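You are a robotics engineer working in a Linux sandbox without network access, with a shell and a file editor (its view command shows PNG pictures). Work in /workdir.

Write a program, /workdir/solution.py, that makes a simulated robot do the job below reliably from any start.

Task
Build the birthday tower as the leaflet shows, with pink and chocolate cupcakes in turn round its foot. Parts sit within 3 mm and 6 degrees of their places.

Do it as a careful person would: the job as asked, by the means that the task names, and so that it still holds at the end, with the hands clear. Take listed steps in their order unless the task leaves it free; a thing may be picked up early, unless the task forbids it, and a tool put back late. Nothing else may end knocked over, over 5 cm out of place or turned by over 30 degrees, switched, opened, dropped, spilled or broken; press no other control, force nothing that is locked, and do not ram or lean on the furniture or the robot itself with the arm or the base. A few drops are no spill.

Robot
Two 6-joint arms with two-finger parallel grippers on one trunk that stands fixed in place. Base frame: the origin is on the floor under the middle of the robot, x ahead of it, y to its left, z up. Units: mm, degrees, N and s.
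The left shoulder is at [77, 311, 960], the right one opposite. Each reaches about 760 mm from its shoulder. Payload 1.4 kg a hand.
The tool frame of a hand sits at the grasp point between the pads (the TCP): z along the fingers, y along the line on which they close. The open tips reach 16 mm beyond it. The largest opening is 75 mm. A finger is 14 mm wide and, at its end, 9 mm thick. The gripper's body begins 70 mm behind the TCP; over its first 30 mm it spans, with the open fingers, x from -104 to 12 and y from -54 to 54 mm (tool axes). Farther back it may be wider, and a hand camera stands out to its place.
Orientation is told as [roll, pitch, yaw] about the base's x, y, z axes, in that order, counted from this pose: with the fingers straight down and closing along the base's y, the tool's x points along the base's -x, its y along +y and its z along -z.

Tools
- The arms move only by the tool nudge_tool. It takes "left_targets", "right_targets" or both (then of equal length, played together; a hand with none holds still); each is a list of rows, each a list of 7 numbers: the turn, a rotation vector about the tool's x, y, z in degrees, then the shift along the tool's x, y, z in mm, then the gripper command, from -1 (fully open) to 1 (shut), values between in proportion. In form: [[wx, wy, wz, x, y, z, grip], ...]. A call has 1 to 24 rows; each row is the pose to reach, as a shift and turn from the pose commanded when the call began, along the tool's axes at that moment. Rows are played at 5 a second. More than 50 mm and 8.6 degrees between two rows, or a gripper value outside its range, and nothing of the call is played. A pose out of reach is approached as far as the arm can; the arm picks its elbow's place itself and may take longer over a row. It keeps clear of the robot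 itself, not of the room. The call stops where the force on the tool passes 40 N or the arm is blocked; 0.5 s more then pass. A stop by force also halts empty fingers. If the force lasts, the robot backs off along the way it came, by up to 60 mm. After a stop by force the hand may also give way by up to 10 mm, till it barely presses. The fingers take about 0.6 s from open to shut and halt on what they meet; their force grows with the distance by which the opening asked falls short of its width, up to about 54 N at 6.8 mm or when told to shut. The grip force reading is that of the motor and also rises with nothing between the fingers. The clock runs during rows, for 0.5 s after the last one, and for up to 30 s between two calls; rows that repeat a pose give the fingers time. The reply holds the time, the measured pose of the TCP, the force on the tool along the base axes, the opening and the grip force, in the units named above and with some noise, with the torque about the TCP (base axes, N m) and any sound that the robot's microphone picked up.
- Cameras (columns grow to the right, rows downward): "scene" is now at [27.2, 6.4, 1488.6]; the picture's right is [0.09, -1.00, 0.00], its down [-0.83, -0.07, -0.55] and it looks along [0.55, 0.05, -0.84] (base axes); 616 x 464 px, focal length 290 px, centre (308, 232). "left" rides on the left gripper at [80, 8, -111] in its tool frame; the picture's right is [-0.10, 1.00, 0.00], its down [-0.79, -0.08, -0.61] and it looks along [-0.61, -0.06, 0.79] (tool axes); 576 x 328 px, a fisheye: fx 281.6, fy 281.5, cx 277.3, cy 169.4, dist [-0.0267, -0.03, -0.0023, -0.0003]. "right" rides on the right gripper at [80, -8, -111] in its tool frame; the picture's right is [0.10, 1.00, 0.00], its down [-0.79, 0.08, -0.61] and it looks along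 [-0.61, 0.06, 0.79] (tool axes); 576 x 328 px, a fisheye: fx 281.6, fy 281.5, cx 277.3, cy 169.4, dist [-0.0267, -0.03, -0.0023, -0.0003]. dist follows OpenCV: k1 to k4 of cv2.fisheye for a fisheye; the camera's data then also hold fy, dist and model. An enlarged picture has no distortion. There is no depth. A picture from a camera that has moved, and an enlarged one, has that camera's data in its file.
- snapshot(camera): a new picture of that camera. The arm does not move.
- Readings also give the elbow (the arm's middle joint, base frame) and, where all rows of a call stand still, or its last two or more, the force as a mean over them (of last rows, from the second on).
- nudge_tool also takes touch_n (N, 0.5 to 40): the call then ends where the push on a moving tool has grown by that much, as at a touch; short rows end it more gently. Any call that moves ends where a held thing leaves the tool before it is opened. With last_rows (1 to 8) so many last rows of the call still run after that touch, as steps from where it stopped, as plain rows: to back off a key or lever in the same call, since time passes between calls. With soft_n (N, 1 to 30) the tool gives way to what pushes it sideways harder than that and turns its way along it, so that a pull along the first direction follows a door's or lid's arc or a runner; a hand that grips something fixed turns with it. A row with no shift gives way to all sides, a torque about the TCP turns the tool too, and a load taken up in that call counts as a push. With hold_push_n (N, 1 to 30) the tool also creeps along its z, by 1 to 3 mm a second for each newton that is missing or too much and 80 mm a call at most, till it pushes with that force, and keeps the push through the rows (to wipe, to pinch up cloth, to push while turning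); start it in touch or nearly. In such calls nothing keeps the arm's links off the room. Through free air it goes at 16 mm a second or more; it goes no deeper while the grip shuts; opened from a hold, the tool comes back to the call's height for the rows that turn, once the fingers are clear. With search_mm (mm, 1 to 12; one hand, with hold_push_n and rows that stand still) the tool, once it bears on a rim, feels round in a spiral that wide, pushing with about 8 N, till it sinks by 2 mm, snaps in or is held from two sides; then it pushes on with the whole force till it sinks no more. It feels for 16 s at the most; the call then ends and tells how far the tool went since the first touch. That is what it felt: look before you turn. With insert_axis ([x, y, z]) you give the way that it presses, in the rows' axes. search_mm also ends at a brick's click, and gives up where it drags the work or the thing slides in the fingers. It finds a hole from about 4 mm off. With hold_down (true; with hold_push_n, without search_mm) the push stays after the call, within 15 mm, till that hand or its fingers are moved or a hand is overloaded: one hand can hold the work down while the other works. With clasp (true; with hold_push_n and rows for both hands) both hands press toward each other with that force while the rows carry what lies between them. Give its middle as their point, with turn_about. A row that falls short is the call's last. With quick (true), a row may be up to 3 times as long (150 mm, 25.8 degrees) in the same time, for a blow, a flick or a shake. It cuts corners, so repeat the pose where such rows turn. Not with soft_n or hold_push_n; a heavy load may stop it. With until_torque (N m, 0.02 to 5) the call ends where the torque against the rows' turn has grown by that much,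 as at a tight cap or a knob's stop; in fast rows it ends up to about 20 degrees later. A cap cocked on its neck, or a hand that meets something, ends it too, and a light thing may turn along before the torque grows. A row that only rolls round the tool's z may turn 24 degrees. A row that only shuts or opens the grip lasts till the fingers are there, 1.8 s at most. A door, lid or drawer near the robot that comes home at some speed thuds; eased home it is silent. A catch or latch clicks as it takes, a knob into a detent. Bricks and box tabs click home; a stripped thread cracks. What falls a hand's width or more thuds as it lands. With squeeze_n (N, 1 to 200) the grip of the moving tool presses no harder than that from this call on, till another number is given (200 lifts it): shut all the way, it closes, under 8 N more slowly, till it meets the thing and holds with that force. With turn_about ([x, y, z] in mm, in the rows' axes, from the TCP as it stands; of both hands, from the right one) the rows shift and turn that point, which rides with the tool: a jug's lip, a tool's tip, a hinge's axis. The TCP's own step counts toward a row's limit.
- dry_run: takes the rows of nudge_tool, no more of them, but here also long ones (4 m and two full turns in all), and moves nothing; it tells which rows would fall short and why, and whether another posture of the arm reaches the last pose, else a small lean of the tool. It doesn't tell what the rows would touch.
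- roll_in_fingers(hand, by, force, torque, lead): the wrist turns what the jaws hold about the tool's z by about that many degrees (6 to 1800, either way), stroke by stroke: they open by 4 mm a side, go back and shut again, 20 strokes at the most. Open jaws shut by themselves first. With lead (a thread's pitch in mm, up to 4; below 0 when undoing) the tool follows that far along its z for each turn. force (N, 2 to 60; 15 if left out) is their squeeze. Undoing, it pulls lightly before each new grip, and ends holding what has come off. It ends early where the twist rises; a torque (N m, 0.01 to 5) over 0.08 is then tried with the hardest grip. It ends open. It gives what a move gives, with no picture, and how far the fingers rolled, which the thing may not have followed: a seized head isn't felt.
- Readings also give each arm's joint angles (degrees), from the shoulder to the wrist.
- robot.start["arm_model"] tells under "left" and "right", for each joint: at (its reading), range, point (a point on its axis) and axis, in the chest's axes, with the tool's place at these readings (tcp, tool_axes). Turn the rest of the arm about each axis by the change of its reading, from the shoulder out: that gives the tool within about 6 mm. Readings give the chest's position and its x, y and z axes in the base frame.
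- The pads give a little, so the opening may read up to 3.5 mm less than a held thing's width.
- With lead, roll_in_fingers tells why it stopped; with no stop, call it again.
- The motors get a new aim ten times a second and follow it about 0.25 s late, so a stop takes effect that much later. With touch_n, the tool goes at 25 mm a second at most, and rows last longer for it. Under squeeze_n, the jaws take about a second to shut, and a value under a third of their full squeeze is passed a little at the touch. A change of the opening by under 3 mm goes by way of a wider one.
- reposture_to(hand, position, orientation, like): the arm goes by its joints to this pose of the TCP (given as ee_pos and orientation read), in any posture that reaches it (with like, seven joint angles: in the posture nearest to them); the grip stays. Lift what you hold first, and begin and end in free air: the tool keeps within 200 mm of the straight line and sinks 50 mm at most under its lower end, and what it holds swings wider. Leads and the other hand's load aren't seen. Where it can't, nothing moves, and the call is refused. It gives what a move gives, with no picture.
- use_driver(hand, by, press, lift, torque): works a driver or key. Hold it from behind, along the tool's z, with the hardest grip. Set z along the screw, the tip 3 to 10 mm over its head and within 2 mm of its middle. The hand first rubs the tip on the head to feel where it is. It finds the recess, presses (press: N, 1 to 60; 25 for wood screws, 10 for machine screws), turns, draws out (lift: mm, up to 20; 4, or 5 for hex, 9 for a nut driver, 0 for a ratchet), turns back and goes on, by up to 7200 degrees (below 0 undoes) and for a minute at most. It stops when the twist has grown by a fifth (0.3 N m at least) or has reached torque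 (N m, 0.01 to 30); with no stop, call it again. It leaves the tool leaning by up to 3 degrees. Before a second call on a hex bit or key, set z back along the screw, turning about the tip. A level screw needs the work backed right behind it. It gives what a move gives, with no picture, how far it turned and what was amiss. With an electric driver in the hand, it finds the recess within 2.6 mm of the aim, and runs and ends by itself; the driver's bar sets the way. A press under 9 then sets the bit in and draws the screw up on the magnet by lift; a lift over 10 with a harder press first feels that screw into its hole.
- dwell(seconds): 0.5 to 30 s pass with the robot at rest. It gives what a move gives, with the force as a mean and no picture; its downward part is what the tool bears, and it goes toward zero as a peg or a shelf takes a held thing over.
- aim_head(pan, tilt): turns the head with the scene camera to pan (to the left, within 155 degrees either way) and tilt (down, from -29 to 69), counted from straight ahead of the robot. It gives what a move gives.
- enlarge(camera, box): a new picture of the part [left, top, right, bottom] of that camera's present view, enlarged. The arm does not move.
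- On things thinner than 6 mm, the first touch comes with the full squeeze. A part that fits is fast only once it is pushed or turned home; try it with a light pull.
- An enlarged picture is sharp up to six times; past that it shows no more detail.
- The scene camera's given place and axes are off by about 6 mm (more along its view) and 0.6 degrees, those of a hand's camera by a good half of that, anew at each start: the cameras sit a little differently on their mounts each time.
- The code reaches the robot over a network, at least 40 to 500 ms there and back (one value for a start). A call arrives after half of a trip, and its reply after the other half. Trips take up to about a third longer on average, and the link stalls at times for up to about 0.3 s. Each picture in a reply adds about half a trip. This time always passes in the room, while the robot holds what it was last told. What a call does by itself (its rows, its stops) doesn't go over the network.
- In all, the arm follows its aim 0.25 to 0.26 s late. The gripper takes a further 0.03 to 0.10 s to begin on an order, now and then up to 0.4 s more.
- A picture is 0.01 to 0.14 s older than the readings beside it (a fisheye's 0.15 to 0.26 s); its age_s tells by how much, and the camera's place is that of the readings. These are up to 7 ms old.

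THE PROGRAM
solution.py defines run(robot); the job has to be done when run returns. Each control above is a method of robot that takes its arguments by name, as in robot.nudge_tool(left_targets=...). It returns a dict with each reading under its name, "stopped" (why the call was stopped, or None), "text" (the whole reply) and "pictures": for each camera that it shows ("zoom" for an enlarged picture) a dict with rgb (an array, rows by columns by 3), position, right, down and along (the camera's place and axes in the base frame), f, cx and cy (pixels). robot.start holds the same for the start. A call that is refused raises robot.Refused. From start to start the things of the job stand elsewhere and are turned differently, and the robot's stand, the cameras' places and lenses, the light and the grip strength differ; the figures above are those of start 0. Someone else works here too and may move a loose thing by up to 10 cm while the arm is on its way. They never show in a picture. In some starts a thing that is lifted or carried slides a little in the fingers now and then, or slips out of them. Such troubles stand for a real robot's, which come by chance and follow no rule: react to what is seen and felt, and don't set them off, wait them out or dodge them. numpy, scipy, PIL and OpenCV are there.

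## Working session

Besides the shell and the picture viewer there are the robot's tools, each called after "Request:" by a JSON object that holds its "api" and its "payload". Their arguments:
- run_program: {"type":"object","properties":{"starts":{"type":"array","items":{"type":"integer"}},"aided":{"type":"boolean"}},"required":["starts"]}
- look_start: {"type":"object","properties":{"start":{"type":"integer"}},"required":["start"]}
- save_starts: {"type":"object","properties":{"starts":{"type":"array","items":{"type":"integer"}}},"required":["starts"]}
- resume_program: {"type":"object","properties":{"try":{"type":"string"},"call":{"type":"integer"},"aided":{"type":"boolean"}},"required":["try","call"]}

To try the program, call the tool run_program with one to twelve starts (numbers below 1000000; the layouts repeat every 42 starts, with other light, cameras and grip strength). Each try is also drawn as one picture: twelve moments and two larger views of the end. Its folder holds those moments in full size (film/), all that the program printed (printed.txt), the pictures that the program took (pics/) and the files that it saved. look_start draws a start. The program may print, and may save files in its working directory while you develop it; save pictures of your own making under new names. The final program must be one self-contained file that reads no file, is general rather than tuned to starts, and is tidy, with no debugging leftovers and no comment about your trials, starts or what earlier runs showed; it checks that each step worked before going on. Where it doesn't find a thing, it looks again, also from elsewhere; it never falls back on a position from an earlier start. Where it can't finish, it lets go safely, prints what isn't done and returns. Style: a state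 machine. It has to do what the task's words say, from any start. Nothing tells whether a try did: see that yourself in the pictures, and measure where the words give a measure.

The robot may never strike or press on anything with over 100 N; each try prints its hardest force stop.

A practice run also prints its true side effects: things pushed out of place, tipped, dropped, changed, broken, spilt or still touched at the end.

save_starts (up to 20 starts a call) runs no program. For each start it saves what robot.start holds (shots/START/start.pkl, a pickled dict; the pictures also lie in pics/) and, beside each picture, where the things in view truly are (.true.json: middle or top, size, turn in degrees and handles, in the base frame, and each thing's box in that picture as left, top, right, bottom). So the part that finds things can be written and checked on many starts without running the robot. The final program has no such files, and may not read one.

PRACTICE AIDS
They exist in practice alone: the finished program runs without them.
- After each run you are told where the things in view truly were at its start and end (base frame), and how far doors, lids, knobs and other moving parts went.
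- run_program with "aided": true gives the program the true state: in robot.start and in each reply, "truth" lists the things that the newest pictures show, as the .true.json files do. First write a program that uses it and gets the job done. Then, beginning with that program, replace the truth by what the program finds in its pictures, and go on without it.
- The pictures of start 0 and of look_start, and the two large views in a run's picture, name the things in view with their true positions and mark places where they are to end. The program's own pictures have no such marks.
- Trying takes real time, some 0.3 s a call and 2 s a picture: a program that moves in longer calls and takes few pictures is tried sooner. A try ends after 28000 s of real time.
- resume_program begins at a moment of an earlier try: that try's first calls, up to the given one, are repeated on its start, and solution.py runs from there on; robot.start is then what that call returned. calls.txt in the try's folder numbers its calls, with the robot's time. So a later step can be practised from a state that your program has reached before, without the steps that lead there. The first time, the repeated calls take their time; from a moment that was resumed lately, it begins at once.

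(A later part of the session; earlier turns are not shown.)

```bash
cd /workdir; sed -n 185,262p runs/065_start44/notes.txt | cut -c1-200; ls runs/065_start44
```

```text
202 378 lagging [-0.01  0.44 -0.59 -0.69 -0.01 -0.08]
204 379 stand left 0.85 [ 0.02 -3.65  1.11 -0.05 -0.15 -0.13]
204 379 STATE choose
204 379 STATE turn
204 379 turn [69.3 69.3  0. ] 89.67 [443.02  29.76 762.  ] (0, 20) 6.34
207 387 stand left 0.93 [ 0.65 -0.5  -0.6  -0.17  0.   -0.01]
212 395   settle 4 [-1.98  0.97 -8.83] [-1.91  1.02 -1.32] [-0.09 -0.07 -0.12]
213 397 ring gap 48.6
217 406 lag [-3.1  -9.46  0.    0.    0.   -3.29]
218 408 lagging [-0.02  0.43 -0.29 -1.16  0.11 -0.2 ]
220 409 stand left 0.87 [-0.87 -1.93  0.76 -0.02 -0.09 -0.78]
220 409 STATE choose
220 409 plan pink cupcake [533.61 393.9  744.  ] 0 6.96 35.0
220 409 STATE fetch
223 417 part 0.76 [ 0.67  0.92  0.43  0.02 -0.05 -0.03]
225 421   settle 1 [-1.07  0.   -0.9 ] [ 0.35  0.22 -0.23] [-0.04 -0.3   0.19]
226 422 TEXT stopped in row 2 (left hand): the held thing left the tool; the commanded pose is now the measured one
226 422 STOPPED stopped in row 2 (left hand): the held thing left the tool; the commanded pose is now the measured one
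226 422 trouble stopped in row 2 (left hand): the held thing left the tool; the commanded pose is now the measured one [-2.08  0.16 -1.1   0.18  0.65 -0.26] 2 45.5 0.4
230 429 cradle [42.7 42.8 42.8 42.8] 0.15
235 438 cradle [41.6 41.6 41.6 41.6] 0.25
235 438 gap 41.6 [ 0.49  0.14 -0.15 -0.07 -0.33  0.2 ]
235 438 weak 41.6 0.2
236 439 weak 41.6 0.2
237 441 weak 41.6 0.3
238 442 weak 41.6 0.3
239 444 SETBACK the fingers missed the pink cupcake
239 444 STATE recover
241 447 STATE survey
249 452 survey stand 0.98 [ 0.06 -0.67 -0.11  0.07  0.03 -0.08]
249 452 seated pillar 0.79 [ 0.81 -0.66  0.03 -0.2  -0.51 -0.  ]
249 452 seated pillar 0.76 [ 1.4  -0.68  0.07 -0.2  -0.49 -0.  ]
249 452 seated pillar 0.73 [ 0.76 -0.26  0.04 -0.18 -0.48 -0.  ]
249 452 seated pillar 0.76 [ 0.94  0.39  0.02  0.4  -0.42  0.  ]
249 452 seated pink cupcake 0.87 [ 0.43 -1.03 -0.03 -0.46 -0.14 -0.  ]
249 452 seated pink cupcake 0.88 [ 0.14 -1.85 -0.03  0.66  0.12  0.  ]
249 452 survey pillar 0
249 452 survey cake 1 (0.92, [565.0, -218.0, 784.0])
249 452 survey candle 4 (0.77, [347.0, -160.0, 762.0]) (0.76, [358.0, -304.0, 762.0]) (0.74, [350.0, -208.0, 762.0]) (0.73, [354.0, -256.0, 762.0])
249 452 survey pink cupcake 2 (0.84, [610.0, 390.0, 744.0]) (0.66, [534.0, 393.0, 744.0])
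249 452 survey chocolate cupcake 4 (1.0, [606.0, 312.0, 744.0]) (1.0, [458.0, 399.0, 744.0]) (0.95, [526.0, 291.0, 744.0]) (0.91, [359.0, 304.0, 744.0])
249 452 STATE choose
249 452 plan pink cupcake [533.94 393.37 744.  ] 0 6.96 35.0
249 452 STATE fetch
252 470 part 0.6 [ 3.12  2.23  0.09  0.   -0.04  5.3 ]
254 474   settle 1 [-1.56  1.32 -0.79] [-0.1   0.38 -0.34] [-0.29  0.02 -0.16]
259 483 cradle [42.5 42.5 42.5 42.5] 0.08
264 491 cradle [41.7 41.7 41.7 41.7] 0.55
264 491 gap 41.7 [ 0.89 -0.56  0.01 -0.57 -0.23 -0.36]
265 493 STATE carry
265 493 carry 7.11 0.02
266 499 STATE insert
267 499 held 0.79 [-0.35 -0.73  0.37 -0.23  1.9   0.29] 41.7 0.6
267 499 in hand [-0.44 -0.54  0.06  1.46  1.26 -0.08]
267 499 stand left 0.87 [-0.13 -0.11 -0.26 -0.03  0.13 -0.01]
267 499 seat [-0.29  0.3  16.44] 2.08
271 505   settle 3 [ 1.81 -1.54  0.07] [-0.47  0.12 -0.37] [ 0.46 -0.08 -0.31]
272 506 insert [ 0.12  0.42 -0.31] [0.08 0.31 0.06]
273 506 grip (0.631578947368421, -0.498739868822895) (0.631578947368421, -0.6589517240489613)
273 506 STATE release
277 511 placed 0.58 [ 2.72 -0.55 -0.11 -0.2  -0.79 -0.39]
277 511 rim 0.71 [ 4.87 -2.71 -0.2  -2.21 -2.73 -2.43]
277 511 STATE choose
277 511 STATE turn
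277 511 turn [ 69.3 -69.3   0. ] 33.41 [443.02  29.76 762.  ] (0, 20) 6.34
280 516 stand left 0.97 [-0.49 -0.69  0.05 -0.04 -0.01 -0.16]
284 523   settle 3 [-2.49 -0.01 -7.98] [-1.53  0.68 -0.97] [ 0.29 -0.1   0.49]
285 524 ring gap 48.8
288 530 lag [-4.71 -9.66  0.    0.    0.   -3.67]
290 532 stand left 0.93 [ 0.57  0.61  0.29 -0.06 -0.12 -0.12]
290 532 STATE choose
290 532 plan pink cupcake [610.48 389.86 744.  ] 3 6.92 35.0
290 532 STATE fetch
293 540 part 0.87 [-0.55  2.03  1.28  0.04 -0.09  0.01]
294 542 lagging [-0.16  0.38  0.69 -0.64 -0.03  0.12]
296 545   settle 1 [ 0.06 -1.47 -0.91] [-0.11  0.09 -0.64] [0.36 0.32 0.51]
297 546 TEXT stopped in row 2 (left hand): the held thing left the tool; the commanded pose is now the measured one
297 546 STOPPED stopped in row 2 (left hand): the held thing left the tool; the commanded pose is now the measured one
calls.txt
film
film.png
notes.txt
pics
printed.txt
solution.py
states.pkl
views.pkl
```

```bash
cd /workdir; ls old; ls runs | grep -E '^05[3-9]|^06' | tr '\n' ' '; cat src/x_poll.py src/x_t.py; cat src/x_dev.py
```

```text
031
037
043
044
050
052
062
063
an1.py
cal1.py
cal2.py
cal3.py
cal4.py
d_robot_031.py
fit0.py
reach.py
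rect.py
src_v1
053_start21 054_start21 055_start21 056_start21 057_start20 057_start21 057_start22 057_start24 057_start43 057_start61 057_start63 057_start64 058_start24 058_start43 059_start45 060_start20 060_start43 061_start43 061_start45 062_start24 062_start43 063_start20 063_start21 063_start22 063_start24 063_start26 063_start43 063_start50 063_start51 064_start24 064_start45 065_start20 065_start43 065_start44 065_start46 065_start47 065_start48 065_start49 065_start62 def at_cups(j):
    j.arms['right'].calibrated=True
    j.survey();j.calibrate();j.survey()
    arm=j.use('left');L=j.layout
    for part in sorted(L.loose(PINK,CHOCOLATE),key=lambda p:p.pose.p[0]):
        kind=part.kind
        fam=holds(kind)[1];tools=[part.pose@h for h in fam]
        pick=merit(arm,[[t,backed(t),t+UP*kind.lift] for t in tools],kind.gaps,L.blocks(part))-awkwardness(arm,tools)
        if pick.max()<0:continue
        hold=fam[pick.argmax()]
        def goto():
            view=arm.look(part.pose@kind.middle,70)
            s=best_sighting(view,kind.model,sweep(view,kind.model,part.pose,22,2,(0,)),[8,8,3,0.3,0.3,10])
            note('CUP',kind.name,part.pose.p,s.share,part.pose.step_to(s.pose)[:3])
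            if s.share<0.45:return False
            part.pose=Pose(s.pose.p,part.pose.R);tool=part.pose@hold
            arm.move(backed(tool,12),tool,speed=70);arm.settle(tool,tolerance=1.0)
            return True
        try:
            arm.set_gap(kind.gaps[1]);j.travel(arm,backed(part.pose@hold))
            if goto():yield arm,part,goto
            arm.set_gap(kind.gaps[1]);arm.move(backed(arm.pose),speed=50)
        except Setback as e:
            note('SETBACK',e);arm.set_gap(kind.gaps[1])
            with suppress(Setback):arm.move(arm.pose+UP*30)
MODES=[1];REPS=12
def experiment(j):
    modes=cycle(MODES)
    for arm,part,goto in at_cups(j):
        F=lambda:j.robot.last['left_grasp_force'];q=next(modes)
        try:
            for rep in range(REPS):
                if rep%3==2:
                    arm.move(backed(arm.pose),speed=60)
                    if not goto():break
                if rep%3==2 or not rep:tool=arm.pose
                log=[];st=False
                def lg():log.append('%.1f/%.1f'%(arm.gap,F()))
                arm.set_gap(0,q);lg();arm.wait();lg()
                if arm.gap<20:break
                up=tool+UP*58
                for goal,speed in ((up,50),(Pose(up.p+[-20,-30,70],rot(UP*15)@up.R),130),(up,130),(tool+UP*0.5,40)):
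                    try:arm.move(goal,speed=speed)
                    except Setback:st='mv'
                    lg()
                note('HOLD',f'A{q}',*log,'STOP'*bool(st));low=arm.gap;arm.set_gap(58)
                if low<36.5:break
        except Setback as e:note('SETBACK',e)


# ---- development hooks
import pickle,time,traceback,io,os
NOTES=open('notes.txt','w');CALLS=[0,0.];T0=time.time();RESUME=None;VERBOSE=None
def note(*a): print(CALLS[0],'%.0f'%CALLS[1],*[np.round(x,2) if isinstance(x,(np.ndarray,float)) else x for x in a],file=NOTES,flush=True)
np.set_printoptions(precision=2,suppress=True,linewidth=220,legacy='1.25')
VIEWS=[];JOB=[None];STATES={}
def freeze(o,memo):
    if isinstance(o,Kind):return ('kind',o.name)
    if isinstance(o,_Spy):return ('robot',)
    if callable(o) and hasattr(o,'__self__'):return ('state',o.__name__)
    if isinstance(o,dict):return ('dict',[(freeze(k,memo),freeze(v,memo)) for k,v in o.items()]) if 'rgb' not in o else ('lens',{**o,'rgb':o['rgb'].shape})
    if isinstance(o,(list,tuple,set)):return (type(o).__name__,[freeze(v,memo) for v in o])
    if type(o).__name__ in globals() and isinstance(globals()[type(o).__name__],type) and hasattr(o,'__dict__'):
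        if id(o) in memo:return ('ref',id(o))
        memo[id(o)]=o;return ('obj',type(o).__name__,id(o),{k:freeze(v,memo) for k,v in o.__dict__.items()})
    if isinstance(o,cycle):return ("raw",None)
    return ('raw',o.copy() if isinstance(o,np.ndarray) else o)
def thaw(t,memo,robot):
    k=t[0]
    if k=='kind':return next(x for x in (PILLAR,PINK,CHOCOLATE,CAKE,CANDLE) if x.name==t[1])
    if k=='robot':return robot
    if k=='state':return getattr(memo['job'],t[1])
    if k=='dict':return {thaw(a,memo,robot):thaw(b,memo,robot) for a,b in t[1]}
    if k=='lens':return {**t[1],'rgb':np.zeros(t[1]['rgb'],'u1')}
    if k in('list','tuple','set'):return {'list':list,'tuple':tuple,'set':set}[k](thaw(v,memo,robot) for v in t[1])
    if k=='ref':return memo[t[1]]
    if k=='obj':
        o=memo[t[2]]=object.__new__(globals()[t[1]]);memo.setdefault('job',o)
        for a,v in t[3].items():setattr(o,a,thaw(v,memo,robot))
        return o
    return t[1].copy() if isinstance(t[1],np.ndarray) else t[1]
def restore(run,call,robot=None,index=0):
    name,t=pickle.load(open(f'/workdir/runs/{run}/states.pkl','rb'))[call][index];j=thaw(t,{},robot);return j,name
def mark(job,state):
    note('STATE',state.__name__);STATES.setdefault(CALLS[0],[]).append((state.__name__,freeze(job,{})))
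def dump():
    pickle.dump(STATES,open('states.pkl','wb'));pickle.dump(VIEWS,open('views.pkl','wb'))
def _keep(self,v,tag):
    j=JOB[0]
    VIEWS.append(dict(cam=self.name,call=CALLS[0],pose=(v.pose.p,v.pose.R),cast=self.cast,tag=tag,lens={**v.lens,'rgb':cv2.imencode('.png' if tag!='pano' else '.jpg',np.clip(v.lens['rgb'],0,255).astype('u1'))[1]},job=freeze(j,{})))
    return v
_look=Camera.look;_pano=Camera.panorama
Camera.look=lambda self,*a,**k:_keep(self,_look(self,*a,**k),'')
Camera.panorama=lambda self,*a,**k:_keep(self,_pano(self,*a,**k),'pano')
class _Spy:
    def __init__(s,r):s.r=r;s.start=r.start;s.Refused=r.Refused
    def __getattr__(s,n):
        f=getattr(s.r,n)
        def g(**k):
            r=f(**k);CALLS[0]+=1;CALLS[1]=r.get('time',CALLS[1]);s.last=r
            for line in r.get('text','').split('\n'):
                if line and not line.startswith(('time','left_','right_','chest ','head pan','left joints allow','right joints allow','taken')) and 'times; it has' not in line:note('TEXT',line[:300])
            if r.get('stopped'):note('STOPPED',r['stopped'])
            if VERBOSE and n=='nudge_tool':note(' '.join(l for l in r['text'].split('\n') if l.startswith(VERBOSE)))
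            return r
        return g
_settle=Arm.settle
def _settle2(self,goal,point=ORIGIN,*a,**k):
    n=CALLS[0];e=goal@point-self.pose@point;_settle(self,goal,point,*a,**k);note('  settle',CALLS[0]-n,e,goal@point-self.pose@point,self.pose.step_to(goal)[3:])
Arm.settle=_settle2
DROPS={};COUNT={};STOP={}
START=int(os.getcwd().split('start')[-1]) if 'start' in os.getcwd() else -1
_send=Arm.send;_carry=Job.carry;_choose=Job.choose;DROP=[None]
def carry(self):
    k=self.part.kind.name.split()[0];COUNT[k]=COUNT.get(k,0)+1;DROP[0]=DROPS.get(START,{}).get((k,COUNT[k]))
    return _carry(self)
def choose(self):
    if START in STOP and not self.layout.vacant(STEPS[STOP[START]]):return None
    return _choose(self)
Job.carry=carry;Job.choose=choose
def _send2(self,aims):
    if DROP[0] is None:return _send(self,aims)
    f,DROP[0]=DROP[0],None;k=JOB[0].part.kind
    _send(self,aims[:max(1,int(f*len(aims)))]);note('DROP',k.name,self.pose.p)
    self.set_gap(k.width+10);self.robot.dwell(seconds=0.5);self.set_gap(k.gaps[0] if k.soft else 0,k.squeeze)
    raise Setback('emulated slip')
Arm.send=_send2
def run(robot):
    note(os.getcwd(),START)
    spy=_Spy(robot);first=None
    if RESUME:
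        JOB[0],name=restore(RESUME[0],RESUME[1],spy,*RESUME[2:]);CALLS[0]=RESUME[1];first=getattr(JOB[0],name)
        if 'patch' in globals():patch(JOB[0])
        for arm in JOB[0].arms.values():
            if arm.name+'_ee_pos' in robot.start:arm.read(robot.start)
    else:JOB[0]=Job(spy)
    try:
        if 'experiment' in globals():experiment(JOB[0])
        else:JOB[0].run(first)
    except Exception:note(traceback.format_exc());raise
    finally:dump()
    note('real',time.time()-T0,'cpu',time.process_time())
```

```bash
cd /workdir; cat src/c_models.py; cat src/e_find.py
```

```text
# ---------------------------------------------------------------- the things

TABLE = 740.0
DECK = 762.0            # top of the stand, and of the rack
STAND_RADIUS = 127.2
RINGS = 98.0 * radial(np.arange(8) * 45)        # odd ones are in line with the pegs
PEGS = 45.25 * radial(45 + np.arange(4) * 90)
PEG_HEIGHT = 16.0
PILLAR_HEIGHT = 95.0
PLATE_RADIUS, PLATE_THICKNESS = 74.9, 4.3
CAKE_WEIGHT = 3.5
RISER = 785.0           # where the cake's plate rests at first
COUNTER = 900.0         # top of the higher table on the left
ROSETTES = 28.2 * radial(45 + np.arange(4) * 90)
ROSETTE_HEIGHT = 67.0
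ORIGIN = np.zeros(3)


def arc(style, centre, radius, height, angles):
    """A level circle's edge at the given bearings; inward is toward its middle."""
    out = radial(angles).reshape(-1, 3)
    return style, centre + out * radius + UP * height, np.cross(UP, out), -out


def flanks(style, eye, centre, lower, upper, count):
    """Both side edges of a cone that runs between two (radius, height) pairs."""
    (r0, z0), (r1, z1) = lower, upper
    sight = eye - centre
    facing = (r0 + (r1 - r0) * (sight[2] - z0) / (z1 - z0)) / max(norm(sight[:2]), 1)
    out = radial(bearing(sight) + np.degrees(np.arccos(np.clip(facing, -1, 1))) * np.repeat([-1, 1], count))
    share = np.tile((np.arange(count) + 0.5) / count, 2)[:, None]
    along = out * (r1 - r0) + UP * (z1 - z0)
    return style, centre + out * r0 + UP * z0 + along * share, along / norm(along[0]), -out


def facing(eye, half, count):
    """Bearings on the side of a circle that is turned to the eye."""
    return bearing(eye) + np.linspace(-half, half, count)


def band(style, eye, radius, height, inward, count, half=55):
    """The near side of a level circle, as an edge whose inward is up (+1) or down (-1)."""
    _, points, along, _ = arc(style, ORIGIN, radius, height, facing(eye, half, count))
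    return style, points, along, np.tile(UP * inward, (count, 1))


def silhouette(style, eye, profile, angles):
    """The outline of a rounded solid given by (radius, height) circles; angle 0 is its top."""
    radii, heights = np.array(profile, float).T
    side, a = np.cross(UP, radial(bearing(eye))), np.radians(angles)[:, None]
    points = UP * heights.mean() + 0 * a
    for _ in range(2):
        sight = (eye - points) / norm(eye - points, axis=1)[:, None]
        top = np.cross(sight, side)
        out = top * np.cos(a) + np.cross(top, sight) * np.sin(a)
        best = (norm(out[:, :2], axis=1)[:, None] * radii + out[:, 2:] * heights).argmax(1)
        points = radial(bearing(out)) * radii[best, None] + UP * heights[best, None]
    return style, points, np.cross(out, sight), -out


def stand_model(eye):
    lit = 'light', 1, 'cool', 0
    angles = np.arange(0, 360, 3.0)
    toward = radial(angles) @ eye
    edges = [arc(('blue', 1, 'blue', 0), ORIGIN, STAND_RADIUS, -0.3, angles[toward < 118]),
             arc(('blue', 1, 'blue', 0), ORIGIN, STAND_RADIUS, -2.3, angles[toward > 132])]
    angles = np.arange(0, 360, 10.0)
    for ring in RINGS:
        toward = radial(angles) @ (eye - ring)
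        edges += [arc(lit, ring, 24.0, 5.2, angles[toward - 23 > 0.3 * eye[2]]),
                  arc(lit, ring, 19.3, 0.0, angles[18 - toward > 0.3 * eye[2]])]
    for peg in PEGS:
        edges += [flanks(('light', -1, 'cool', 0), eye, peg, (4.3, 1), (4.3, 11.5), 7),
                  arc(lit, peg, 2.35, PEG_HEIGHT, bearing(eye - peg) + np.linspace(-80, 80, 7))]
    return edges


def pillar_model(eye):
    side = 'yellow', 1, 'any', 0.4
    edges = [flanks(side, eye, ORIGIN, (9, 14), (9, 82), 14),
             flanks(side, eye, ORIGIN, (10.4, 0.5), (10.4, 6), 2),
             flanks(side, eye, ORIGIN, (10.4, 89), (10.4, 94), 2)]
    for height, outward in ((0, -1), (PILLAR_HEIGHT, 1)):
        if (eye[2] - height) * outward > 0.15 * norm(eye):
            edges += [arc(('light', 0, 'any', 0.2), ORIGIN, 10.45, height, facing(eye, 165, 18)),
                      arc(('light', -1, 'any', 0.2), ORIGIN, 6.0, height, facing(eye, 120, 9))]
        else:
            edges.append(band(('yellow', 1, 'warm', 0.25), eye, 10.45, height, -outward, 12))
    return edges


def candle_model(eye):
    stripe, holder = ('blue', 1, 'blue', 0.15), ('yellow', -1, 'white', 0.25)
    heights = 9.0 + 7.0 * np.arange(8) + 0.34 * (-1) ** np.arange(8)
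    edges = [flanks(('blue', 1, 'cool', 0.2), eye, ORIGIN, (3.7, low), (3.7, low + 5.5), 3) for low in heights[::2]]
    edges += [band(stripe, eye, 3.7, heights[k], (-1) ** k, 5) for k in range(7)]
    return edges + [flanks(holder, eye, ORIGIN, (7.1, 2), (7.1, 8), 3), band(('light', 0, 'any', 0.25), eye, 7.05, 0, 1, 5)]


def wrapper(style, eye, count):
    return [flanks(style, eye, ORIGIN, (17.9, 1), (22.8, 21.5), count), band(style, eye, 17.3, 0, 1, 2 * count)]


def pink_model(eye):
    return wrapper(('blue', 0, 'any', 0.6), eye, 4) + [
        band(('blue', -1, 'warm', 0.35), eye, 22.9, 23.1, 1, 26, 95),
        silhouette(('rosy', 1, 'pink', 1.3), eye, [(18.4, 33.3), (17, 40.8), (9.8, 48.7)], np.arange(0, 360, 13.0))]


def chocolate_model(eye):
    return wrapper(('light', -1, 'dark', 0.45), eye, 6) + [
        band(('light', 1, 'dark', 0.5), eye, 22.8, 24.0, 1, 8),
        silhouette(('light', -1, 'dark', 1.0), eye, [(22.9, 23.5), (20.8, 28.7), (16.5, 41), (8.2, 49.6)],
                   np.arange(-100, 101, 8.0))]


def cake_model(eye):
    rim, half = ('light', 0, 'any', 0.2), np.degrees(np.arccos(PLATE_RADIUS / norm(eye[:2]).clip(80)))
    far = bearing(eye) + np.linspace(half, 360 - half, 50)
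    edges = [band(rim, eye, PLATE_RADIUS, 0, 1, 50, half),
             flanks(('yellow', 1, 'any', 0.3), eye, ORIGIN, (49.6, 20), (49.6, 40), 8)]
    if eye[2] < 0:
        edges += [flanks(('light', -1, 'any', 0.3), eye, peg, (4.3, -1), (4.3, -6), 4) for peg in PEGS]
        edges += [arc(rim, ORIGIN, PLATE_RADIUS, 0, far)]
    else:
        edges += shaded(lambda _: [arc(rim, ORIGIN, PLATE_RADIUS, PLATE_THICKNESS, far)], [0, 0, 56, 5, 62])(eye)
        edges += [band(('rosy', 1, 'pink', 0.8), eye, 53.9, 7.4, 1, 16, 0.9 * half)]
    if eye[2] < 90:
        return edges + [band(rim, eye, PLATE_RADIUS, PLATE_THICKNESS, -1, 50, half),
                        flanks(('light', -1, 'dark', 0.4), eye, ORIGIN, (50.5, 53), (50.2, 58), 4)]
    edges += [silhouette(('light', -1, 'dark', 0.4), eye, [(50.2, 59.5), (48, 62.7)], np.arange(-85, 86, 6.0))]
    for rosette in ROSETTES:
        edges += [arc(('rosy', 1, 'pink', 0.6), rosette, 10.5, 64.4, np.arange(0, 360, 24)),
                  arc(('light', -1, 'any', 0.3), rosette, 3.85, ROSETTE_HEIGHT, np.arange(0, 360, 30))]
    return edges


def gripped(model, held, squash=1):
    """A part's model in the frame of the tool that holds it, narrowed by the squeeze of the fingers."""
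    scale = np.array([1, squash, 1])
    return lambda eye: [(style, (held @ points) * scale, along @ held.R.T, inward @ held.R.T)
                        for style, points, along, inward in model(held.inv() @ (eye / scale))]


def shaded(model, cylinders):
    """A model without the points that upright cylinders (x, y, radius, bottom, top) hide."""
    cylinders = np.reshape(cylinders, (-1, 5))

    def in_sight(eye, points):
        way, offset = (eye - points)[:, None], points[:, None, :2] - cylinders[:, :2]
        ends = np.sort(np.clip((cylinders[:, 3:] - points[:, None, 2:]) / way[..., 2:], 0, 1))
        nearest = -(offset * way[..., :2]).sum(-1) / (way[..., :2] ** 2).sum(-1)
        offset += np.clip(nearest, ends[..., 0], ends[..., 1])[..., None] * way[..., :2]
        return ((norm(offset, axis=-1) > cylinders[:, 2] + 1) | (ends[..., 0] == ends[..., 1])).all(1)

    return lambda eye: [(style, *(array[seen] for array in edge))
                        for style, *edge in model(eye) for seen in [in_sight(eye, edge[0])]]


def sunk(model):
    """A model without the edge of its foot, which a ring hides."""
    return lambda eye: [edge for edge in model(eye) if edge[1][:, 2].max() > 0]


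def fingers_model(gap):
    """The outline of both fingertips in the tool's frame, as the hand's camera sees it."""
    def model(_):
        edges, share = [], np.linspace(0.1, 0.9, 8)[:, None]
        for side in (-1, 1):
            corners = FINGERTIP * [1, side, 1] + [0, side * gap / 2, 0]
            for start, end in zip(corners, corners[1:]):
                points = start + share * (end - start)
                along = np.tile((end - start) / norm(end - start), (len(share), 1))
                edges.append((('light', -1, 'dark', 0), points, along, corners.mean(0) - points))
        return edges
    return model


FINGERTIP = np.array([[-11.0, -0.4, 3.7], [-2.0, -0.2, 14.7], [5.0, 0.3, 16.7], [5.0, 3.7, 16.7], [5.0, 6.5, 0.7]])
FINGER_HULL = np.array([[7, -1, 18], [7, 6, 18], [-7, -1, 18], [7, 35, -48], [-95, -1, -48], [7, -1, -70]])


@dataclass(eq=False)
class Kind:
    """A sort of part, round about its z axis, with its origin where it bears on its seat."""
    name: str
    hand: str
    model: object
    bodies: list            # (radius, bottom, top) of the cylinders that enclose it
    colour: str
    marks: np.ndarray       # points that show its colour
    rest: float             # the height at which it stands at first
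    seats: np.ndarray       # its places on the stand, or on the cake
    plunge: float           # how far it sinks into a seat
    waist: float            # the height at which it is gripped
    width: float
    squeeze: float = 200.0
    press: float = 3.0      # how far beyond its seat the soft arm is sent
    pitch: float = 0.0      # the lean of the hand that suits it best
    fallen: tuple = None    # the tilt of its axis and the height of its origin when it lies on its side
    soft: bool = False

    @property
    def lying(self):
        """Its pose on its side, with the middle of its colour over the origin."""
        turn = rot([0, self.fallen[0], 0])
        return Pose([-(turn @ self.marks.mean(0))[0], 0, self.fallen[1]], turn)

    @property
    def gaps(self):
        """The opening of the fingers when they hold it, and when they are clear of it."""
        return self.width - 3 * self.soft, self.width + 13

    @property
    def radius(self):
        return max(body[0] for body in self.bodies)

    @property
    def height(self):
        return self.bodies[-1][2]

    @property
    def middle(self):
        return UP * self.height / 2

    @property
    def lift(self):
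        """How far it is raised from its place before it is carried off."""
        return self.height + 8 if self.soft else self.plunge + 12

    def hull(self, pose):
        return pose @ np.concatenate([radius * radial(np.arange(0, 360, 30)) + UP * height
                                      for radius, *ends in self.bodies for height in ends])


ICING = np.r_[9 * radial(np.arange(0, 360, 60)) + UP * 39, [UP * 45]]
PILLAR = Kind('pillar', 'right', pillar_model, [(10.5, 0, PILLAR_HEIGHT)], 'gold', np.outer(np.arange(6, 70, 9), UP),
              rest=DECK, seats=PEGS, plunge=PEG_HEIGHT, waist=66, width=18, squeeze=30, pitch=30, fallen=(90, 10.45))
PINK = Kind('pink cupcake', 'left', pink_model, [(19, 0, 9), (23, 9, 31), (18, 31, 43), (11, 43, 51)], 'pink', ICING,
            rest=TABLE + 4, seats=RINGS[::2], plunge=5.2, waist=22, width=45.3, press=1, pitch=25,
            fallen=(76.6, 16.8), soft=True)
CHOCOLATE = replace(PINK, name='chocolate cupcake', model=chocolate_model, colour='brown',
                    marks=np.r_[ICING, ICING - UP * 15], seats=RINGS[1::2])
CAKE = Kind('cake', 'right', cake_model, [(50, -9, 0), (PLATE_RADIUS, 0, 4), (57, 4, 11), (53, 11, 62), (39, 62, 67)],
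            'brown', 45 * radial(np.arange(0, 360, 30)) + UP * 60,
            rest=RISER, seats=UP[None] * PILLAR_HEIGHT, plunge=9, waist=2, width=PLATE_THICKNESS, press=6)
CANDLE = Kind('candle', 'right', candle_model, [(2, -17, 0), (7, 0, 9), (4, 9, 66)], 'blue', np.outer(np.arange(6, 56, 3.6), UP),
              rest=DECK, seats=ROSETTES + UP * ROSETTE_HEIGHT, plunge=17, waist=40, width=8, squeeze=20, pitch=32,
              fallen=(94, 7.7))
STEPS = [PILLAR, PINK, CHOCOLATE, CAKE, CANDLE]


# ---------------------------------------------------------------- finding things

STANDING = [8, 8, 1.0, 0.2, 0.2, 10]        # slack of a thing that stands on a known level
LEANING = [8, 8, 2.0, 3, 3, 10]             # and of one that has come down anyhow
CLOSE_FIT = (12, 8, 5, 3, 2)                # pixels within which edges are sought, pass by pass, from close by
WORKSPACE = grid(640, 4) + [500, -30, 0]
WORKSPACE = WORKSPACE[abs(WORKSPACE[:, 0] - 500) < 290]


def peaks(places, scores, least, apart, count):
    """Indices of the best places that lie some way from each other."""
    scores, chosen = scores.copy(), []
    while len(chosen) < count and (scores > least).any():
        chosen.append(scores.argmax())
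        scores[norm(places - places[chosen[-1]], axis=1) < apart] = 0
    return chosen


def colour_share(view, colour, places, marks):
    """For each place, the share of these points round it that show the colour."""
    return np.mean([sample(view.colours[colour], pixels) * view.shows(pixels)
                    for mark in marks for pixels in [view.project(places + mark)]], 0)


def best_sighting(view, model, guesses, slack, reaches=(8, 5, 3, 2)):
    return max((Sighting(view, model, guess, slack, reaches) for guess in guesses), key=lambda s: s.share)


def distinct(view, kind, sightings):
    """The good sightings, best first, less those that are the same thing seen in another way."""
    kept, pixels = [], []
    for sighting in sorted(sightings, key=lambda s: -s.share):
        middle = sighting.pose @ kind.middle
        apart = max(1.3 * kind.radius, 16) * view.scale(middle)
        if sighting.share > 0.5 and all(norm(view.project(middle) - pixel) > apart for pixel in pixels):
            kept.append(sighting)
            pixels.append(view.project(middle))
    return kept


def spot(view, kind, places, fallen=False):
    """Sightings of the parts of a kind that stand, or lie, near any of these places."""
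    posture, ring = kind.lying if fallen else Pose(), radial(np.arange(0, 360, 30))
    turns = range(0, 360, 12) if fallen else range(0, 90, 9) if kind is CAKE else (0,)
    marks = posture @ kind.marks.mean(0) + kind.radius / 3 * ring if fallen else kind.marks
    scores = colour_share(view, kind.colour, places, marks)
    places, scores = places[scores > 0.2], scores[scores > 0.2]
    scores -= colour_share(view, kind.colour, places, UP * (posture @ kind.middle) + (1.5 * kind.radius + 8) * ring)
    found, model = [], gripped(kind.model, posture)
    for index in peaks(places, scores, 0.15, max(kind.radius, 12), 4 + 4 * len(kind.seats)):
        guesses = sweep(view, model, Pose(places[index]), 9 + 0.25 * kind.radius, 2, turns, 2)
        found.append(best_sighting(view, model, guesses, LEANING if fallen else STANDING))
        found[-1].pose = found[-1].pose @ posture
    return distinct(view, kind, found)


def spot_stand(view, model, yaw, doubt):
    """The stand anywhere on the table, turned within `doubt` of `yaw`; or None."""
    places, ring = WORKSPACE + UP * DECK, radial(np.arange(0, 360, 15))
    scores = colour_share(view, 'blue', places, 122 * ring) - colour_share(view, 'blue', places, 140 * ring)
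    guesses = [guess for index in peaks(places, scores, 0.2, 100, 2) for half in (-doubt, 0)
               for guess in sweep(view, model, upright(*places[index], yaw + half), 8, 2, range(0, doubt, 3), 1)]
    sighting = guesses and best_sighting(view, model, guesses, [20, 20, 10, 0.7, 0.7, 10], (8, 6, 4, 3, 2))
    return sighting if sighting and sighting.share > 0.5 else None


def spot_astray(view, kind, seat, share):
    """The pose of a part that fits a view clearly better off its seat than the given share in it, or None."""
    if share < 0.55:
        sighting = best_sighting(view, kind.model, sweep(view, kind.model, seat + UP * 3, 16, 2), [8, 8, 4, 8, 8, 10])
        note('astray', sighting.share, seat.step_to(sighting.pose))
        if sighting.share > max(share + 0.15, 0.5) and norm(sighting.pose.p - seat.p) > 4:
            return sighting.pose
    if kind.soft:
        on_rim = [seat.moved(np.r_[UP * kind.plunge / 2 - 2.5 * way, 9 * np.cross(UP, way)])
                  for way in radial(np.arange(0, 360, 60))]
        sighting = best_sighting(view, sunk(kind.model), on_rim, [3, 3, 3, 8, 8, 5], CLOSE_FIT)
        note('rim', sighting.share, seat.step_to(sighting.pose))
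        if sighting.share > share + 0.15 and sighting.pose.tilt > 6 and (sighting.pose.p - seat.p)[2] > 1.2:
            return sighting.pose
    return None
```

```bash
cd /workdir; for r in 053_start21 054_start21 055_start21 056_start21 058_start24 059_start45 061_start43 062_start24; do echo "=== $r"; awk '/^def experiment\(/{p=1} p' runs/$r/solution.py | cut -c1-190 | head -32; done
```

```text
=== 053_start21
=== 054_start21
def experiment(j):
    st=j.choose
    try:
        while st:st=st()
    except Done:pass
=== 055_start21
=== 056_start21
def experiment(j):
    st=j.choose
    try:
        while st:st=st()
    except Done:pass
    arm=j.arm;kind=j.part.kind;tool=arm.pose;held=j.held
    for n in range(30):
        g0=arm.gap;mode='B' if n<24 else 'A'
        if mode=='B':arm.set_gap(arm.gap-3.5,3)
        g1=arm.gap
        arm.move(arm.pose+UP*kind.lift,speed=50);g2=arm.gap;f2=arm.robot.last['left_grasp_force']
        arm.move(arm.pose+[-60,0,40],tool+UP*kind.lift,speed=60);g3=arm.gap;f3=arm.robot.last['left_grasp_force']
        j.held=held
        j.sight_held(arm.look(arm.pose@j.held.p,70))
        slide=(arm.pose@j.held).p-(arm.pose@held).p
        note('CYCLE',n,mode,g0,g1,g2,f2,g3,f3,slide)
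        arm.move(tool+UP*6,speed=50);arm.settle(tool+UP*(3-slide[2]),tolerance=1.2);arm.move(tool+-UP*(0.5+slide[2]),speed=22,free=False);arm.relax()
        arm.set_gap(kind.gaps[1]);arm.move(backed(tool),speed=60)
        view=arm.look(j.part.pose@kind.middle,70)
        s=best_sighting(view,kind.model,sweep(view,kind.model,j.part.pose,22,2,(0,)),[8,8,3,0.3,0.3,10])
        j.part.pose=Pose(s.pose.p,j.part.pose.R);tool=j.part.pose@j.hold
        arm.move(backed(tool,12),tool,speed=70);arm.settle(tool,tolerance=1.0)
        arm.set_gap(0,3);arm.wait();tool=arm.pose
        held=arm.pose.inv()@j.part.pose;held=held+[0,-(held@(UP*kind.waist))[1],0]
=== 058_start24
def experiment(j):
    st=j.survey;j.arms['right'].calibrated=True;first=True
    st=j.survey();j.calibrate();j.survey()
    arm=j.use('left');L=j.layout;dents={k:0 for k in WAYS};n=0;ways=cycle(WAYS)
    for part in sorted(L.loose(PINK,CHOCOLATE),key=lambda p:p.pose.p[0]):
        kind=part.kind
        if n>=TRIALS or min(dents.values())>=2:break
        try:
            fam=holds(kind)[1];tools=[part.pose@h for h in fam]
            pick=merit(arm,[[t,backed(t),t+UP*kind.lift] for t in tools],kind.gaps,L.blocks(part))-awkwardness(arm,tools)
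            hold=fam[pick.argmax()]
            arm.set_gap(kind.gaps[1]);j.travel(arm,backed(part.pose@hold))
            view=arm.look(part.pose@kind.middle,70)
            s=best_sighting(view,kind.model,sweep(view,kind.model,part.pose,22,2,(0,)),[8,8,3,0.3,0.3,10])
            note('CUP',kind.name,part.pose.p,s.share,part.pose.step_to(s.pose)[:3])
            if s.share<0.45:continue
            part.pose=Pose(s.pose.p,part.pose.R);tool=part.pose@hold
            arm.move(backed(tool,12),tool,speed=70);arm.settle(tool,tolerance=1.0)
            for rep in range(30):
                if n>=TRIALS or min(dents.values())>=2:break
                w=next(k for k in ways if dents[k]<2);n+=1;log=[];t0=CALLS[1]
                F=lambda:j.robot.last['left_grasp_force']
                def lg():log.extend((round(arm.gap,1),round(F(),1)))
                arm.set_gap(58)
                for g,sq in WAYS[w]:
                    if np.ndim(g):arm.grip=float(1-2*g[-1]/75);arm.play_rows([[0]*6+[float(1-2*x/75)] for x in g],squeeze_n=sq)
                    else:arm.set_gap(g,sq)
                    lg()
                t=CALLS[1]-t0
                arm.read(j.robot.dwell(seconds=1));lg()
                dent=arm.gap+F()/0.9<40.3
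                note('TRY',w,'%.1f'%t,*log,'DENT'*int(dent))
=== 059_start45
def experiment(j):
    arm,part,goto=next(at_cups(j));R=j.robot
    r=R.dry_run(left_targets=[[0]*6+[-0.5]]);note(list(r),r['text'])
    fast='left_finger_gap' in r
    for sq in (3,3,3,4,4,4,3,3) if fast else (3,4,4,3):
        arm.set_gap(58);arm.grip=1
        r=R.nudge_tool(left_targets=[[0,0,0,0,0.6,0,1],[0,0,0,0,0,0,1]],squeeze_n=sq);t0=r['time'];log=[]
        while r['time']<t0+2 and len(log)<40:
            log.append('%.2f:%.1f/%.1f'%(r['time']-t0,r['left_finger_gap'],r['left_grasp_force']))
            r=R.r.dry_run(left_targets=[[0]*6+[1]]) if fast else R.r.snapshot(camera='left')
        note('POLL',sq,*log)
=== 061_start43
def experiment(j):
    modes=cycle(MODES);n=0
    for arm,part,goto in at_cups(j):
        F=lambda:j.robot.last['left_grasp_force']
        try:
            for rep in range(10):
                if n>=TRIALS:return
                if rep%4==3:
                    arm.move(backed(arm.pose),speed=60)
                    if not goto():break
                d,q2=next(modes);n+=1;log=[];tool=arm.pose
                def lg():log.append('%.1f/%.1f'%(arm.gap,F()))
                arm.set_gap(0,3);lg();arm.wait();lg()
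                arm.set_gap(arm.gap+d,q2);lg();st=j.robot.last['stopped']
                for goal in (tool+UP*40,tool+UP*0.5):
                    try:arm.move(goal,speed=40)
                    except Setback:st='mv'
                    lg()
                dent=arm.gap+F()/0.9<40
                note('HOLD',f'{d}:{q2}',*log,'DENT'*int(dent),'STOP'*bool(st));arm.set_gap(58)
                if dent:break
        except Setback as e:note('SETBACK',e)
=== 062_start24
def experiment(j):
    modes=cycle(MODES)
    for arm,part,goto in at_cups(j):
        F=lambda:j.robot.last['left_grasp_force'];mode=next(modes);g,q=map(float,mode[1:].split(':'))
        try:
            for rep in range(REPS):
                if rep%4==3:
                    arm.move(backed(arm.pose),speed=60)
                    if not goto():break
                if rep%4==3 or not rep:tool=arm.pose
                log=[];st=False
                def lg():log.append('%.1f/%.1f'%(arm.gap,F()))
                if mode[0]=='W':
                    arm.move(tool+UP*45,speed=60);arm.set_gap(g,q);arm.move(tool,speed=30,free=False);lg()
                    note('WEDGE',tool.step_to(arm.pose),j.robot.last['left_force'])
                else:arm.set_gap(g,q);lg()
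                arm.wait();lg()
                if q<200:arm.play_rows([[0]*6+[arm.grip]],squeeze_n=200)
                else:arm.wait()
                lg()
                for goal in (tool+UP*40,tool+UP*0.5):
                    try:arm.move(goal,speed=40)
                    except Setback:st='mv'
                    lg()
                note('HOLD',mode,*log,'STOP'*bool(st));arm.set_gap(58)
        except Setback as e:note('SETBACK',e)
```

```bash
cd /workdir; grep -h -e 'MODES=' runs/062_start24/solution.py; for r in 062_start24 062_start43; do echo == $r; grep -e 'HOLD W' -e WEDGE -e CUP runs/$r/notes.txt | cut -c1-170 | head -42; done
```

```text
MODES=['P42.5:200','W41.5:200','P42.5:3','P41.5:3'];REPS=12
== 062_start24
36 77 CUP chocolate cupcake [472.16 173.61 744.  ] 0.95 [-0.89 -0.22  0.19]
58 114 CUP chocolate cupcake [471.27 173.39 744.19] 0.95 [-2.26  0.53 -0.13]
86 164 CUP chocolate cupcake [469.02 173.91 744.06] 0.95 [-1.48  0.22 -0.02]
115 215 CUP chocolate cupcake [467.54 174.13 744.04] 0.93 [-2.64  0.33 -0.34]
128 238 CUP pink cupcake [484.5  251.31 744.  ] 0.79 [-1.21  1.02  0.12]
134 249 WEDGE [12.38 -1.54 13.56 -0.4  -3.34 -0.08] [-0.3, -0.3, 4.3]
139 259 HOLD W41.5:200 41.6/1.8 41.2/1.8 41.2/1.1 41.2/1.4 41.3/1.6 
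143 266 WEDGE [ 8.96 -1.   12.09 -0.22 -2.15 -0.05] [-0.2, -0.2, 4.1]
148 276 HOLD W41.5:200 41.9/1.5 41.5/1.4 41.5/1.0 41.6/1.0 41.3/1.2 
152 283 WEDGE [-1.99  0.47 -1.38  0.3   0.52 -0.  ] [0.2, 0.2, -0.1]
156 291 HOLD W41.5:200 41.7/0.1 41.7/0.0 41.7/0.1 41.7/0.0 41.7/0.1 
159 295 CUP pink cupcake [483.29 252.32 744.12] 0.77 [19.33 -1.09  0.85]
165 307 WEDGE [10.27 -1.22 11.98 -0.29 -2.51 -0.03] [-0.2, 0.3, 4.1]
170 316 HOLD W41.5:200 41.4/1.5 41.4/1.5 41.4/1.2 41.5/1.2 41.6/1.0 
174 324 WEDGE [10.01 -1.07 12.96 -0.21 -2.21 -0.05] [-0.5, 0.1, 4.2]
179 333 HOLD W41.5:200 42.0/2.0 41.7/1.0 41.7/1.7 41.7/1.2 41.7/1.1 
184 343 WEDGE [ 2.57 -0.18  2.74  0.01 -0.83 -0.01] [-0.1, 0.5, 1.4]
188 351 HOLD W41.5:200 41.3/0.0 41.3/0.1 41.3/0.1 41.3/0.0 41.3/0.1 
192 358 WEDGE [ 0.1   0.15  0.76  0.07 -0.03  0.  ] [-0.2, -0.3, 0.8]
196 366 HOLD W41.5:200 41.4/0.1 41.4/0.0 41.4/0.0 41.4/0.2 41.4/0.0 
199 370 CUP pink cupcake [502.62 251.23 744.96] 0.76 [22.97 -2.11 -0.25]
206 383 WEDGE [10.74 -1.2  13.18 -0.28 -2.66 -0.01] [-0.4, -0.3, 4.0]
211 393 HOLD W41.5:200 41.5/2.1 41.4/0.9 41.4/0.8 41.4/0.8 41.3/0.7 
215 400 WEDGE [ 8.73 -1.01 13.19 -0.24 -2.27 -0.06] [-1.0, 0.4, 3.3]
220 410 HOLD W41.5:200 41.8/1.9 41.4/0.7 41.4/0.8 41.4/1.4 41.2/0.4 
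225 419 WEDGE [-0.35 -0.41  0.04  0.06  0.12 -0.1 ] [0.6, 0.4, 0.5]
229 428 HOLD W41.5:200 41.2/0.6 41.2/0.9 41.2/0.4 41.1/0.1 41.1/0.2 
233 435 WEDGE [ 0.81 -0.35  1.88 -0.15 -0.47 -0.14] [0.5, -0.2, 1.4]
238 444 HOLD W41.5:200 41.4/0.0 41.4/0.5 41.4/0.1 41.4/0.2 41.4/0.2 
241 448 CUP pink cupcake [525.59 249.12 744.71] 0.73 [-13.84   1.72  -0.46]
246 458 WEDGE [ 2.67 -0.3   2.26 -0.11 -0.49 -0.12] [0.4, 0.2, 0.8]
250 466 HOLD W41.5:200 41.0/0.3 41.0/0.2 41.0/0.3 41.0/0.1 41.0/0.5 
256 475 CUP pink cupcake [547.07 160.55 744.  ] 0.71 [-2.87  1.05  1.65]
277 512 CUP pink cupcake [544.2  161.6  745.65] 0.73 [-1.13  0.9   0.17]
307 566 CUP pink cupcake [543.07 162.5  745.82] 0.73 [-0.31 -0.41  0.46]
337 619 CUP pink cupcake [542.76 162.09 746.28] 0.73 [ 4.31 -1.58 -0.56]
351 642 CUP chocolate cupcake [560.39 237.94 744.  ] 0.95 [25.71 -2.13 -0.68]
377 689 CUP chocolate cupcake [586.1  235.82 743.32] 0.98 [10.54 -1.45 -1.07]
409 745 CUP chocolate cupcake [596.63 234.36 742.25] 1.0 [-0.93  0.26  0.24]
442 802 CUP chocolate cupcake [595.71 234.62 742.49] 0.98 [ 4.48 -0.3   0.07]
457 828 CUP chocolate cupcake [622.57 148.19 744.  ] 0.88 [-0.25  0.86 -0.17]
482 873 CUP chocolate cupcake [622.31 149.05 743.83] 0.88 [ 2.69 -1.91  0.84]
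== 062_start43
35 76 CUP chocolate cupcake [305.8  210.23 744.  ] 0.93 [-1.   -2.27 -1.6 ]
59 115 CUP chocolate cupcake [304.81 207.96 742.4 ] 0.91 [-2.65  2.29 -0.52]
90 167 CUP chocolate cupcake [302.16 210.25 741.88] 0.97 [-3.88  0.39  1.55]
119 216 CUP chocolate cupcake [298.27 210.64 743.43] 0.95 [-1.3  -0.3  -0.37]
134 240 CUP pink cupcake [308.75 289.14 744.  ] 0.83 [-1.43 -2.58 -1.12]
139 250 WEDGE [14.27 -1.51  5.72 -0.35 -3.06 -0.08] [0.3, 0.7, 3.2]
143 258 HOLD W41.5:200 42.0/2.6 41.5/1.5 41.5/1.2 41.5/1.4 41.9/1.7 
147 265 WEDGE [12.55 -2.12  4.74 -0.49 -2.49 -0.22] [0.8, 0.6, 3.2]
151 272 HOLD W41.5:200 41.9/2.5 41.7/1.8 41.7/1.5 41.7/0.8 41.7/1.5 
155 280 WEDGE [ 3.44 -1.01 -0.61 -0.21 -0.99  0.13] [0.5, -0.3, 1.7]
159 288 HOLD W41.5:200 41.0/1.3 41.1/1.7 41.1/1.8 41.4/1.0 41.4/1.1 
162 291 CUP pink cupcake [307.32 286.55 742.88] 0.81 [-2.97 -1.5   0.39]
166 299 WEDGE [14.36 -2.12  5.02 -0.37 -3.25 -0.34] [-0.3, -1.1, 3.0]
170 307 HOLD W41.5:200 41.7/2.1 41.5/1.1 41.5/1.2 41.5/1.7 41.5/1.0 
174 314 WEDGE [12.48 -2.15  5.84 -0.2  -2.51  0.17] [1.1, 0.4, 2.3]
178 321 HOLD W41.5:200 42.0/1.2 42.0/1.4 42.0/0.9 42.0/0.6 42.0/1.3 
182 328 WEDGE [11.19 -2.54  3.14 -0.55 -2.74 -0.08] [0.3, 0.0, 2.4]
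186 336 HOLD W41.5:200 41.5/1.5 41.7/1.7 41.7/1.2 41.7/1.6 41.7/0.9 
191 345 WEDGE [-2.44 -2.74 -2.8  -0.59  0.32 -0.29] [0.1, 0.6, 0.3]
196 355 HOLD W41.5:200 42.0/0.2 42.0/0.1 42.0/0.0 42.0/0.2 42.0/0.1 
200 360 CUP pink cupcake [304.35 285.05 743.27] 0.81 [ 22.23 -16.54   0.64]
206 371 WEDGE [11.98 -1.94  5.49 -0.54 -2.75 -0.15] [0.4, 0.9, 3.9]
210 378 HOLD W41.5:200 41.5/1.8 41.5/0.9 41.4/1.3 41.4/1.0 41.5/1.6 
214 386 WEDGE [ 0.15 -1.09 -1.36 -0.44 -0.28 -0.06] [0.5, -0.2, -0.2]
218 394 HOLD W41.5:200 42.1/0.2 42.1/0.1 42.1/0.0 42.1/0.1 42.1/0.1 
223 402 WEDGE [-2.86  0.45 -1.21  0.03  0.47  0.09] [0.0, 1.0, 1.2]
228 412 HOLD W41.5:200 42.0/0.1 42.0/0.1 42.0/0.1 42.0/0.0 42.0/0.0 
233 421 WEDGE [-2.67 -0.04 -2.14 -0.05  0.31 -0.19] [0.0, -0.7, 1.2]
237 429 HOLD W41.5:200 42.0/0.2 42.0/0.1 42.0/0.1 42.0/0.1 42.0/0.1 
240 432 CUP pink cupcake [326.58 268.51 743.91] 0.69 [ 17.45 -10.7   -0.26]
246 444 WEDGE [-1.   -0.91 -1.66 -0.24  0.05 -0.15] [0.4, 0.1, 0.6]
251 454 HOLD W41.5:200 41.4/0.1 41.9/0.7 41.9/0.3 41.6/0.0 41.6/1.3 
257 462 CUP pink cupcake [381.87 206.21 744.  ] 0.74 [-4.06  0.46  1.97]
279 499 CUP pink cupcake [377.81 206.66 745.97] 0.77 [-1.76  0.22 -0.28]
310 548 CUP pink cupcake [376.04 206.88 745.69] 0.81 [-4.07  1.    0.4 ]
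340 599 CUP pink cupcake [371.97 207.88 746.09] 0.77 [0.06 0.39 0.15]
353 620 CUP chocolate cupcake [385.69 284.98 744.  ] 0.55 [18.41 -4.76  1.69]
375 658 CUP chocolate cupcake [404.1  280.22 745.69] 0.9 [ 6.66  1.55 -4.18]
403 705 CUP chocolate cupcake [410.76 281.77 741.51] 0.84 [-1.17 -0.23 -1.27]
432 755 CUP chocolate cupcake [409.59 281.54 740.24] 0.9 [ 0.06  0.77 -0.89]
448 781 CUP chocolate cupcake [452.21 177.36 744.  ] 0.9 [-1.18 -1.08 -0.22]
469 816 CUP chocolate cupcake [451.04 176.28 743.78] 0.93 [-2.71  1.14  0.37]
```

```bash
cd /workdir; for r in runs/063_* runs/065_*; do echo "$(basename $r): $(grep -e ' cradle ' -e 'trouble stopped' $r/notes.txt | sed -e 's/.*trouble stopped.*/LEFT/' -e 's/^[0-9]* [0-9]* cradle //' | python3 -c "
import sys,re
o=[]
for l in sys.stdin:
    if l.startswith('LEFT'):o.append('L');continue
    v=[float(x) for x in re.findall(r'-?[0-9.]+',l)]
    g=v[:-1];o.append(('%.1f>'%g[0] if abs(g[0]-g[-1])>.3 else '')+'%.1f/%.1f'%(g[-1],v[-1]))
print(' '.join(o))")"; done
```

```text
063_start20: L 45.0>42.6/1.2 L 43.3>42.3/0.9 L 44.8>42.0/0.9 L 42.4/1.6 L 45.5>42.4/0.6 L 41.6/1.4 L 42.3/1.2 42.7/1.4
063_start21: L 45.6>42.4/1.4 L 45.5>42.2/1.7 L 44.8>42.3/1.2 L 44.9>42.3/1.3 L 45.3>42.2/1.2 L 45.5>42.6/1.3 L 45.3>42.6/1.3 L 45.5>42.6/0.5
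063_start22: L 45.7>42.3/1.7 L 44.9>42.4/0.5 L 43.1>42.0/0.9 L 45.1>42.2/1.5 L 44.9>42.1/1.0 L 45.0>42.3/1.1 L 44.2>42.2/1.7 L 44.9>42.3/1.6
063_start24: L 41.8/1.7 L 45.3>42.5/0.4 L 45.1>42.5/1.1 L 45.6>42.3/0.9 L 45.1>42.2/1.5 L 42.4/0.8 L 42.3/0.5 L 45.5>42.2/1.2
063_start26: L 45.3>42.3/1.4 L 45.1>42.5/1.5 L 45.2>42.4/0.9 L 45.0>42.0/1.3 L 45.5>42.4/1.0 L 45.1>42.2/1.5 L 45.5>42.6/0.7 L 45.3>42.1/1.2
063_start43: L 41.9/1.3 L 45.2>42.6/0.9 42.6/1.0 L 45.7>42.0/0.8 L 42.2/1.4 L 45.6>42.2/0.7 L 45.5>42.9/0.9 L 45.0>42.1/1.4 L 41.7/1.5
063_start50: L 45.4>42.3/1.2 42.8/1.2 L 41.5/1.3 L 45.1>42.5/1.1 L 45.6>42.9/0.3 41.2/0.5 L 42.1/1.5 L 41.9/0.6 L 42.3/0.6
063_start51: L 45.6>42.2/0.8 L 45.1>41.9/1.5 L 45.6>42.4/0.2 35.2>40.3/0.1 L 45.7>42.3/1.0 L 45.6>42.1/1.4 L 45.2>42.5/0.6 L 45.5>42.0/1.4 L 44.9>41.8/1.6
065_start20: L 42.0/1.4 L 42.2/1.3 L 40.7>42.3/1.3 L 42.3/1.5 L 41.8/0.5 41.8/0.3 L 42.2/1.4 L 42.4/1.4 L 42.1/1.5
065_start43: L 42.3/1.7 L 40.8>42.1/1.3 L 42.1/1.2 L 43.1/0.9 L 42.2/1.0 L 42.1/1.3 L 40.6>42.6/1.0 L 41.9/1.4
065_start44: L 42.1/1.2 L 41.0>42.1/1.7 L 42.8/0.1 41.6/0.2 42.5/0.1 41.7/0.6 L 42.3/1.4 L 42.3/1.1 L 42.0/1.1 L 40.6>42.0/0.9 L 42.3/0.8
065_start46: L 42.2/0.6 41.2/0.5 L 40.9>42.3/0.9 L 42.2/1.2 L 41.7/1.6 L 41.8/1.4 L 42.1/1.2 L 42.2/1.0 42.6/1.2 L
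065_start47: L 42.2/1.6 L 42.1/0.8 L 42.5/1.2 L 42.5/1.1 L 43.1>42.4/1.2 L 42.3/1.7 L 35.2>42.3/0.7 L 41.3/1.1 L 42.0/1.3
065_start48: L 42.1/1.6 L 42.1/1.1 L 42.0/1.5 L 41.9/1.4 L 42.7/1.2 L 41.8/1.3 L 41.0>42.4/1.4 L 42.2/1.6
065_start49: L 42.4/1.0 42.3/1.2 L 42.3/1.0 L 42.2/1.0 L 42.5/1.1 L 42.4>42.0/1.4 L 42.7/1.3 L 42.4/0.6 41.1/0.6 L 42.6/1.0
065_start62: L 41.9/1.3 L 42.2/1.4 L 42.7/1.2 L 42.2/1.4 L 42.7>42.2/1.0 L 42.4/1.4 L 42.3/1.2 L 42.3/1.4 42.7/1.0
```

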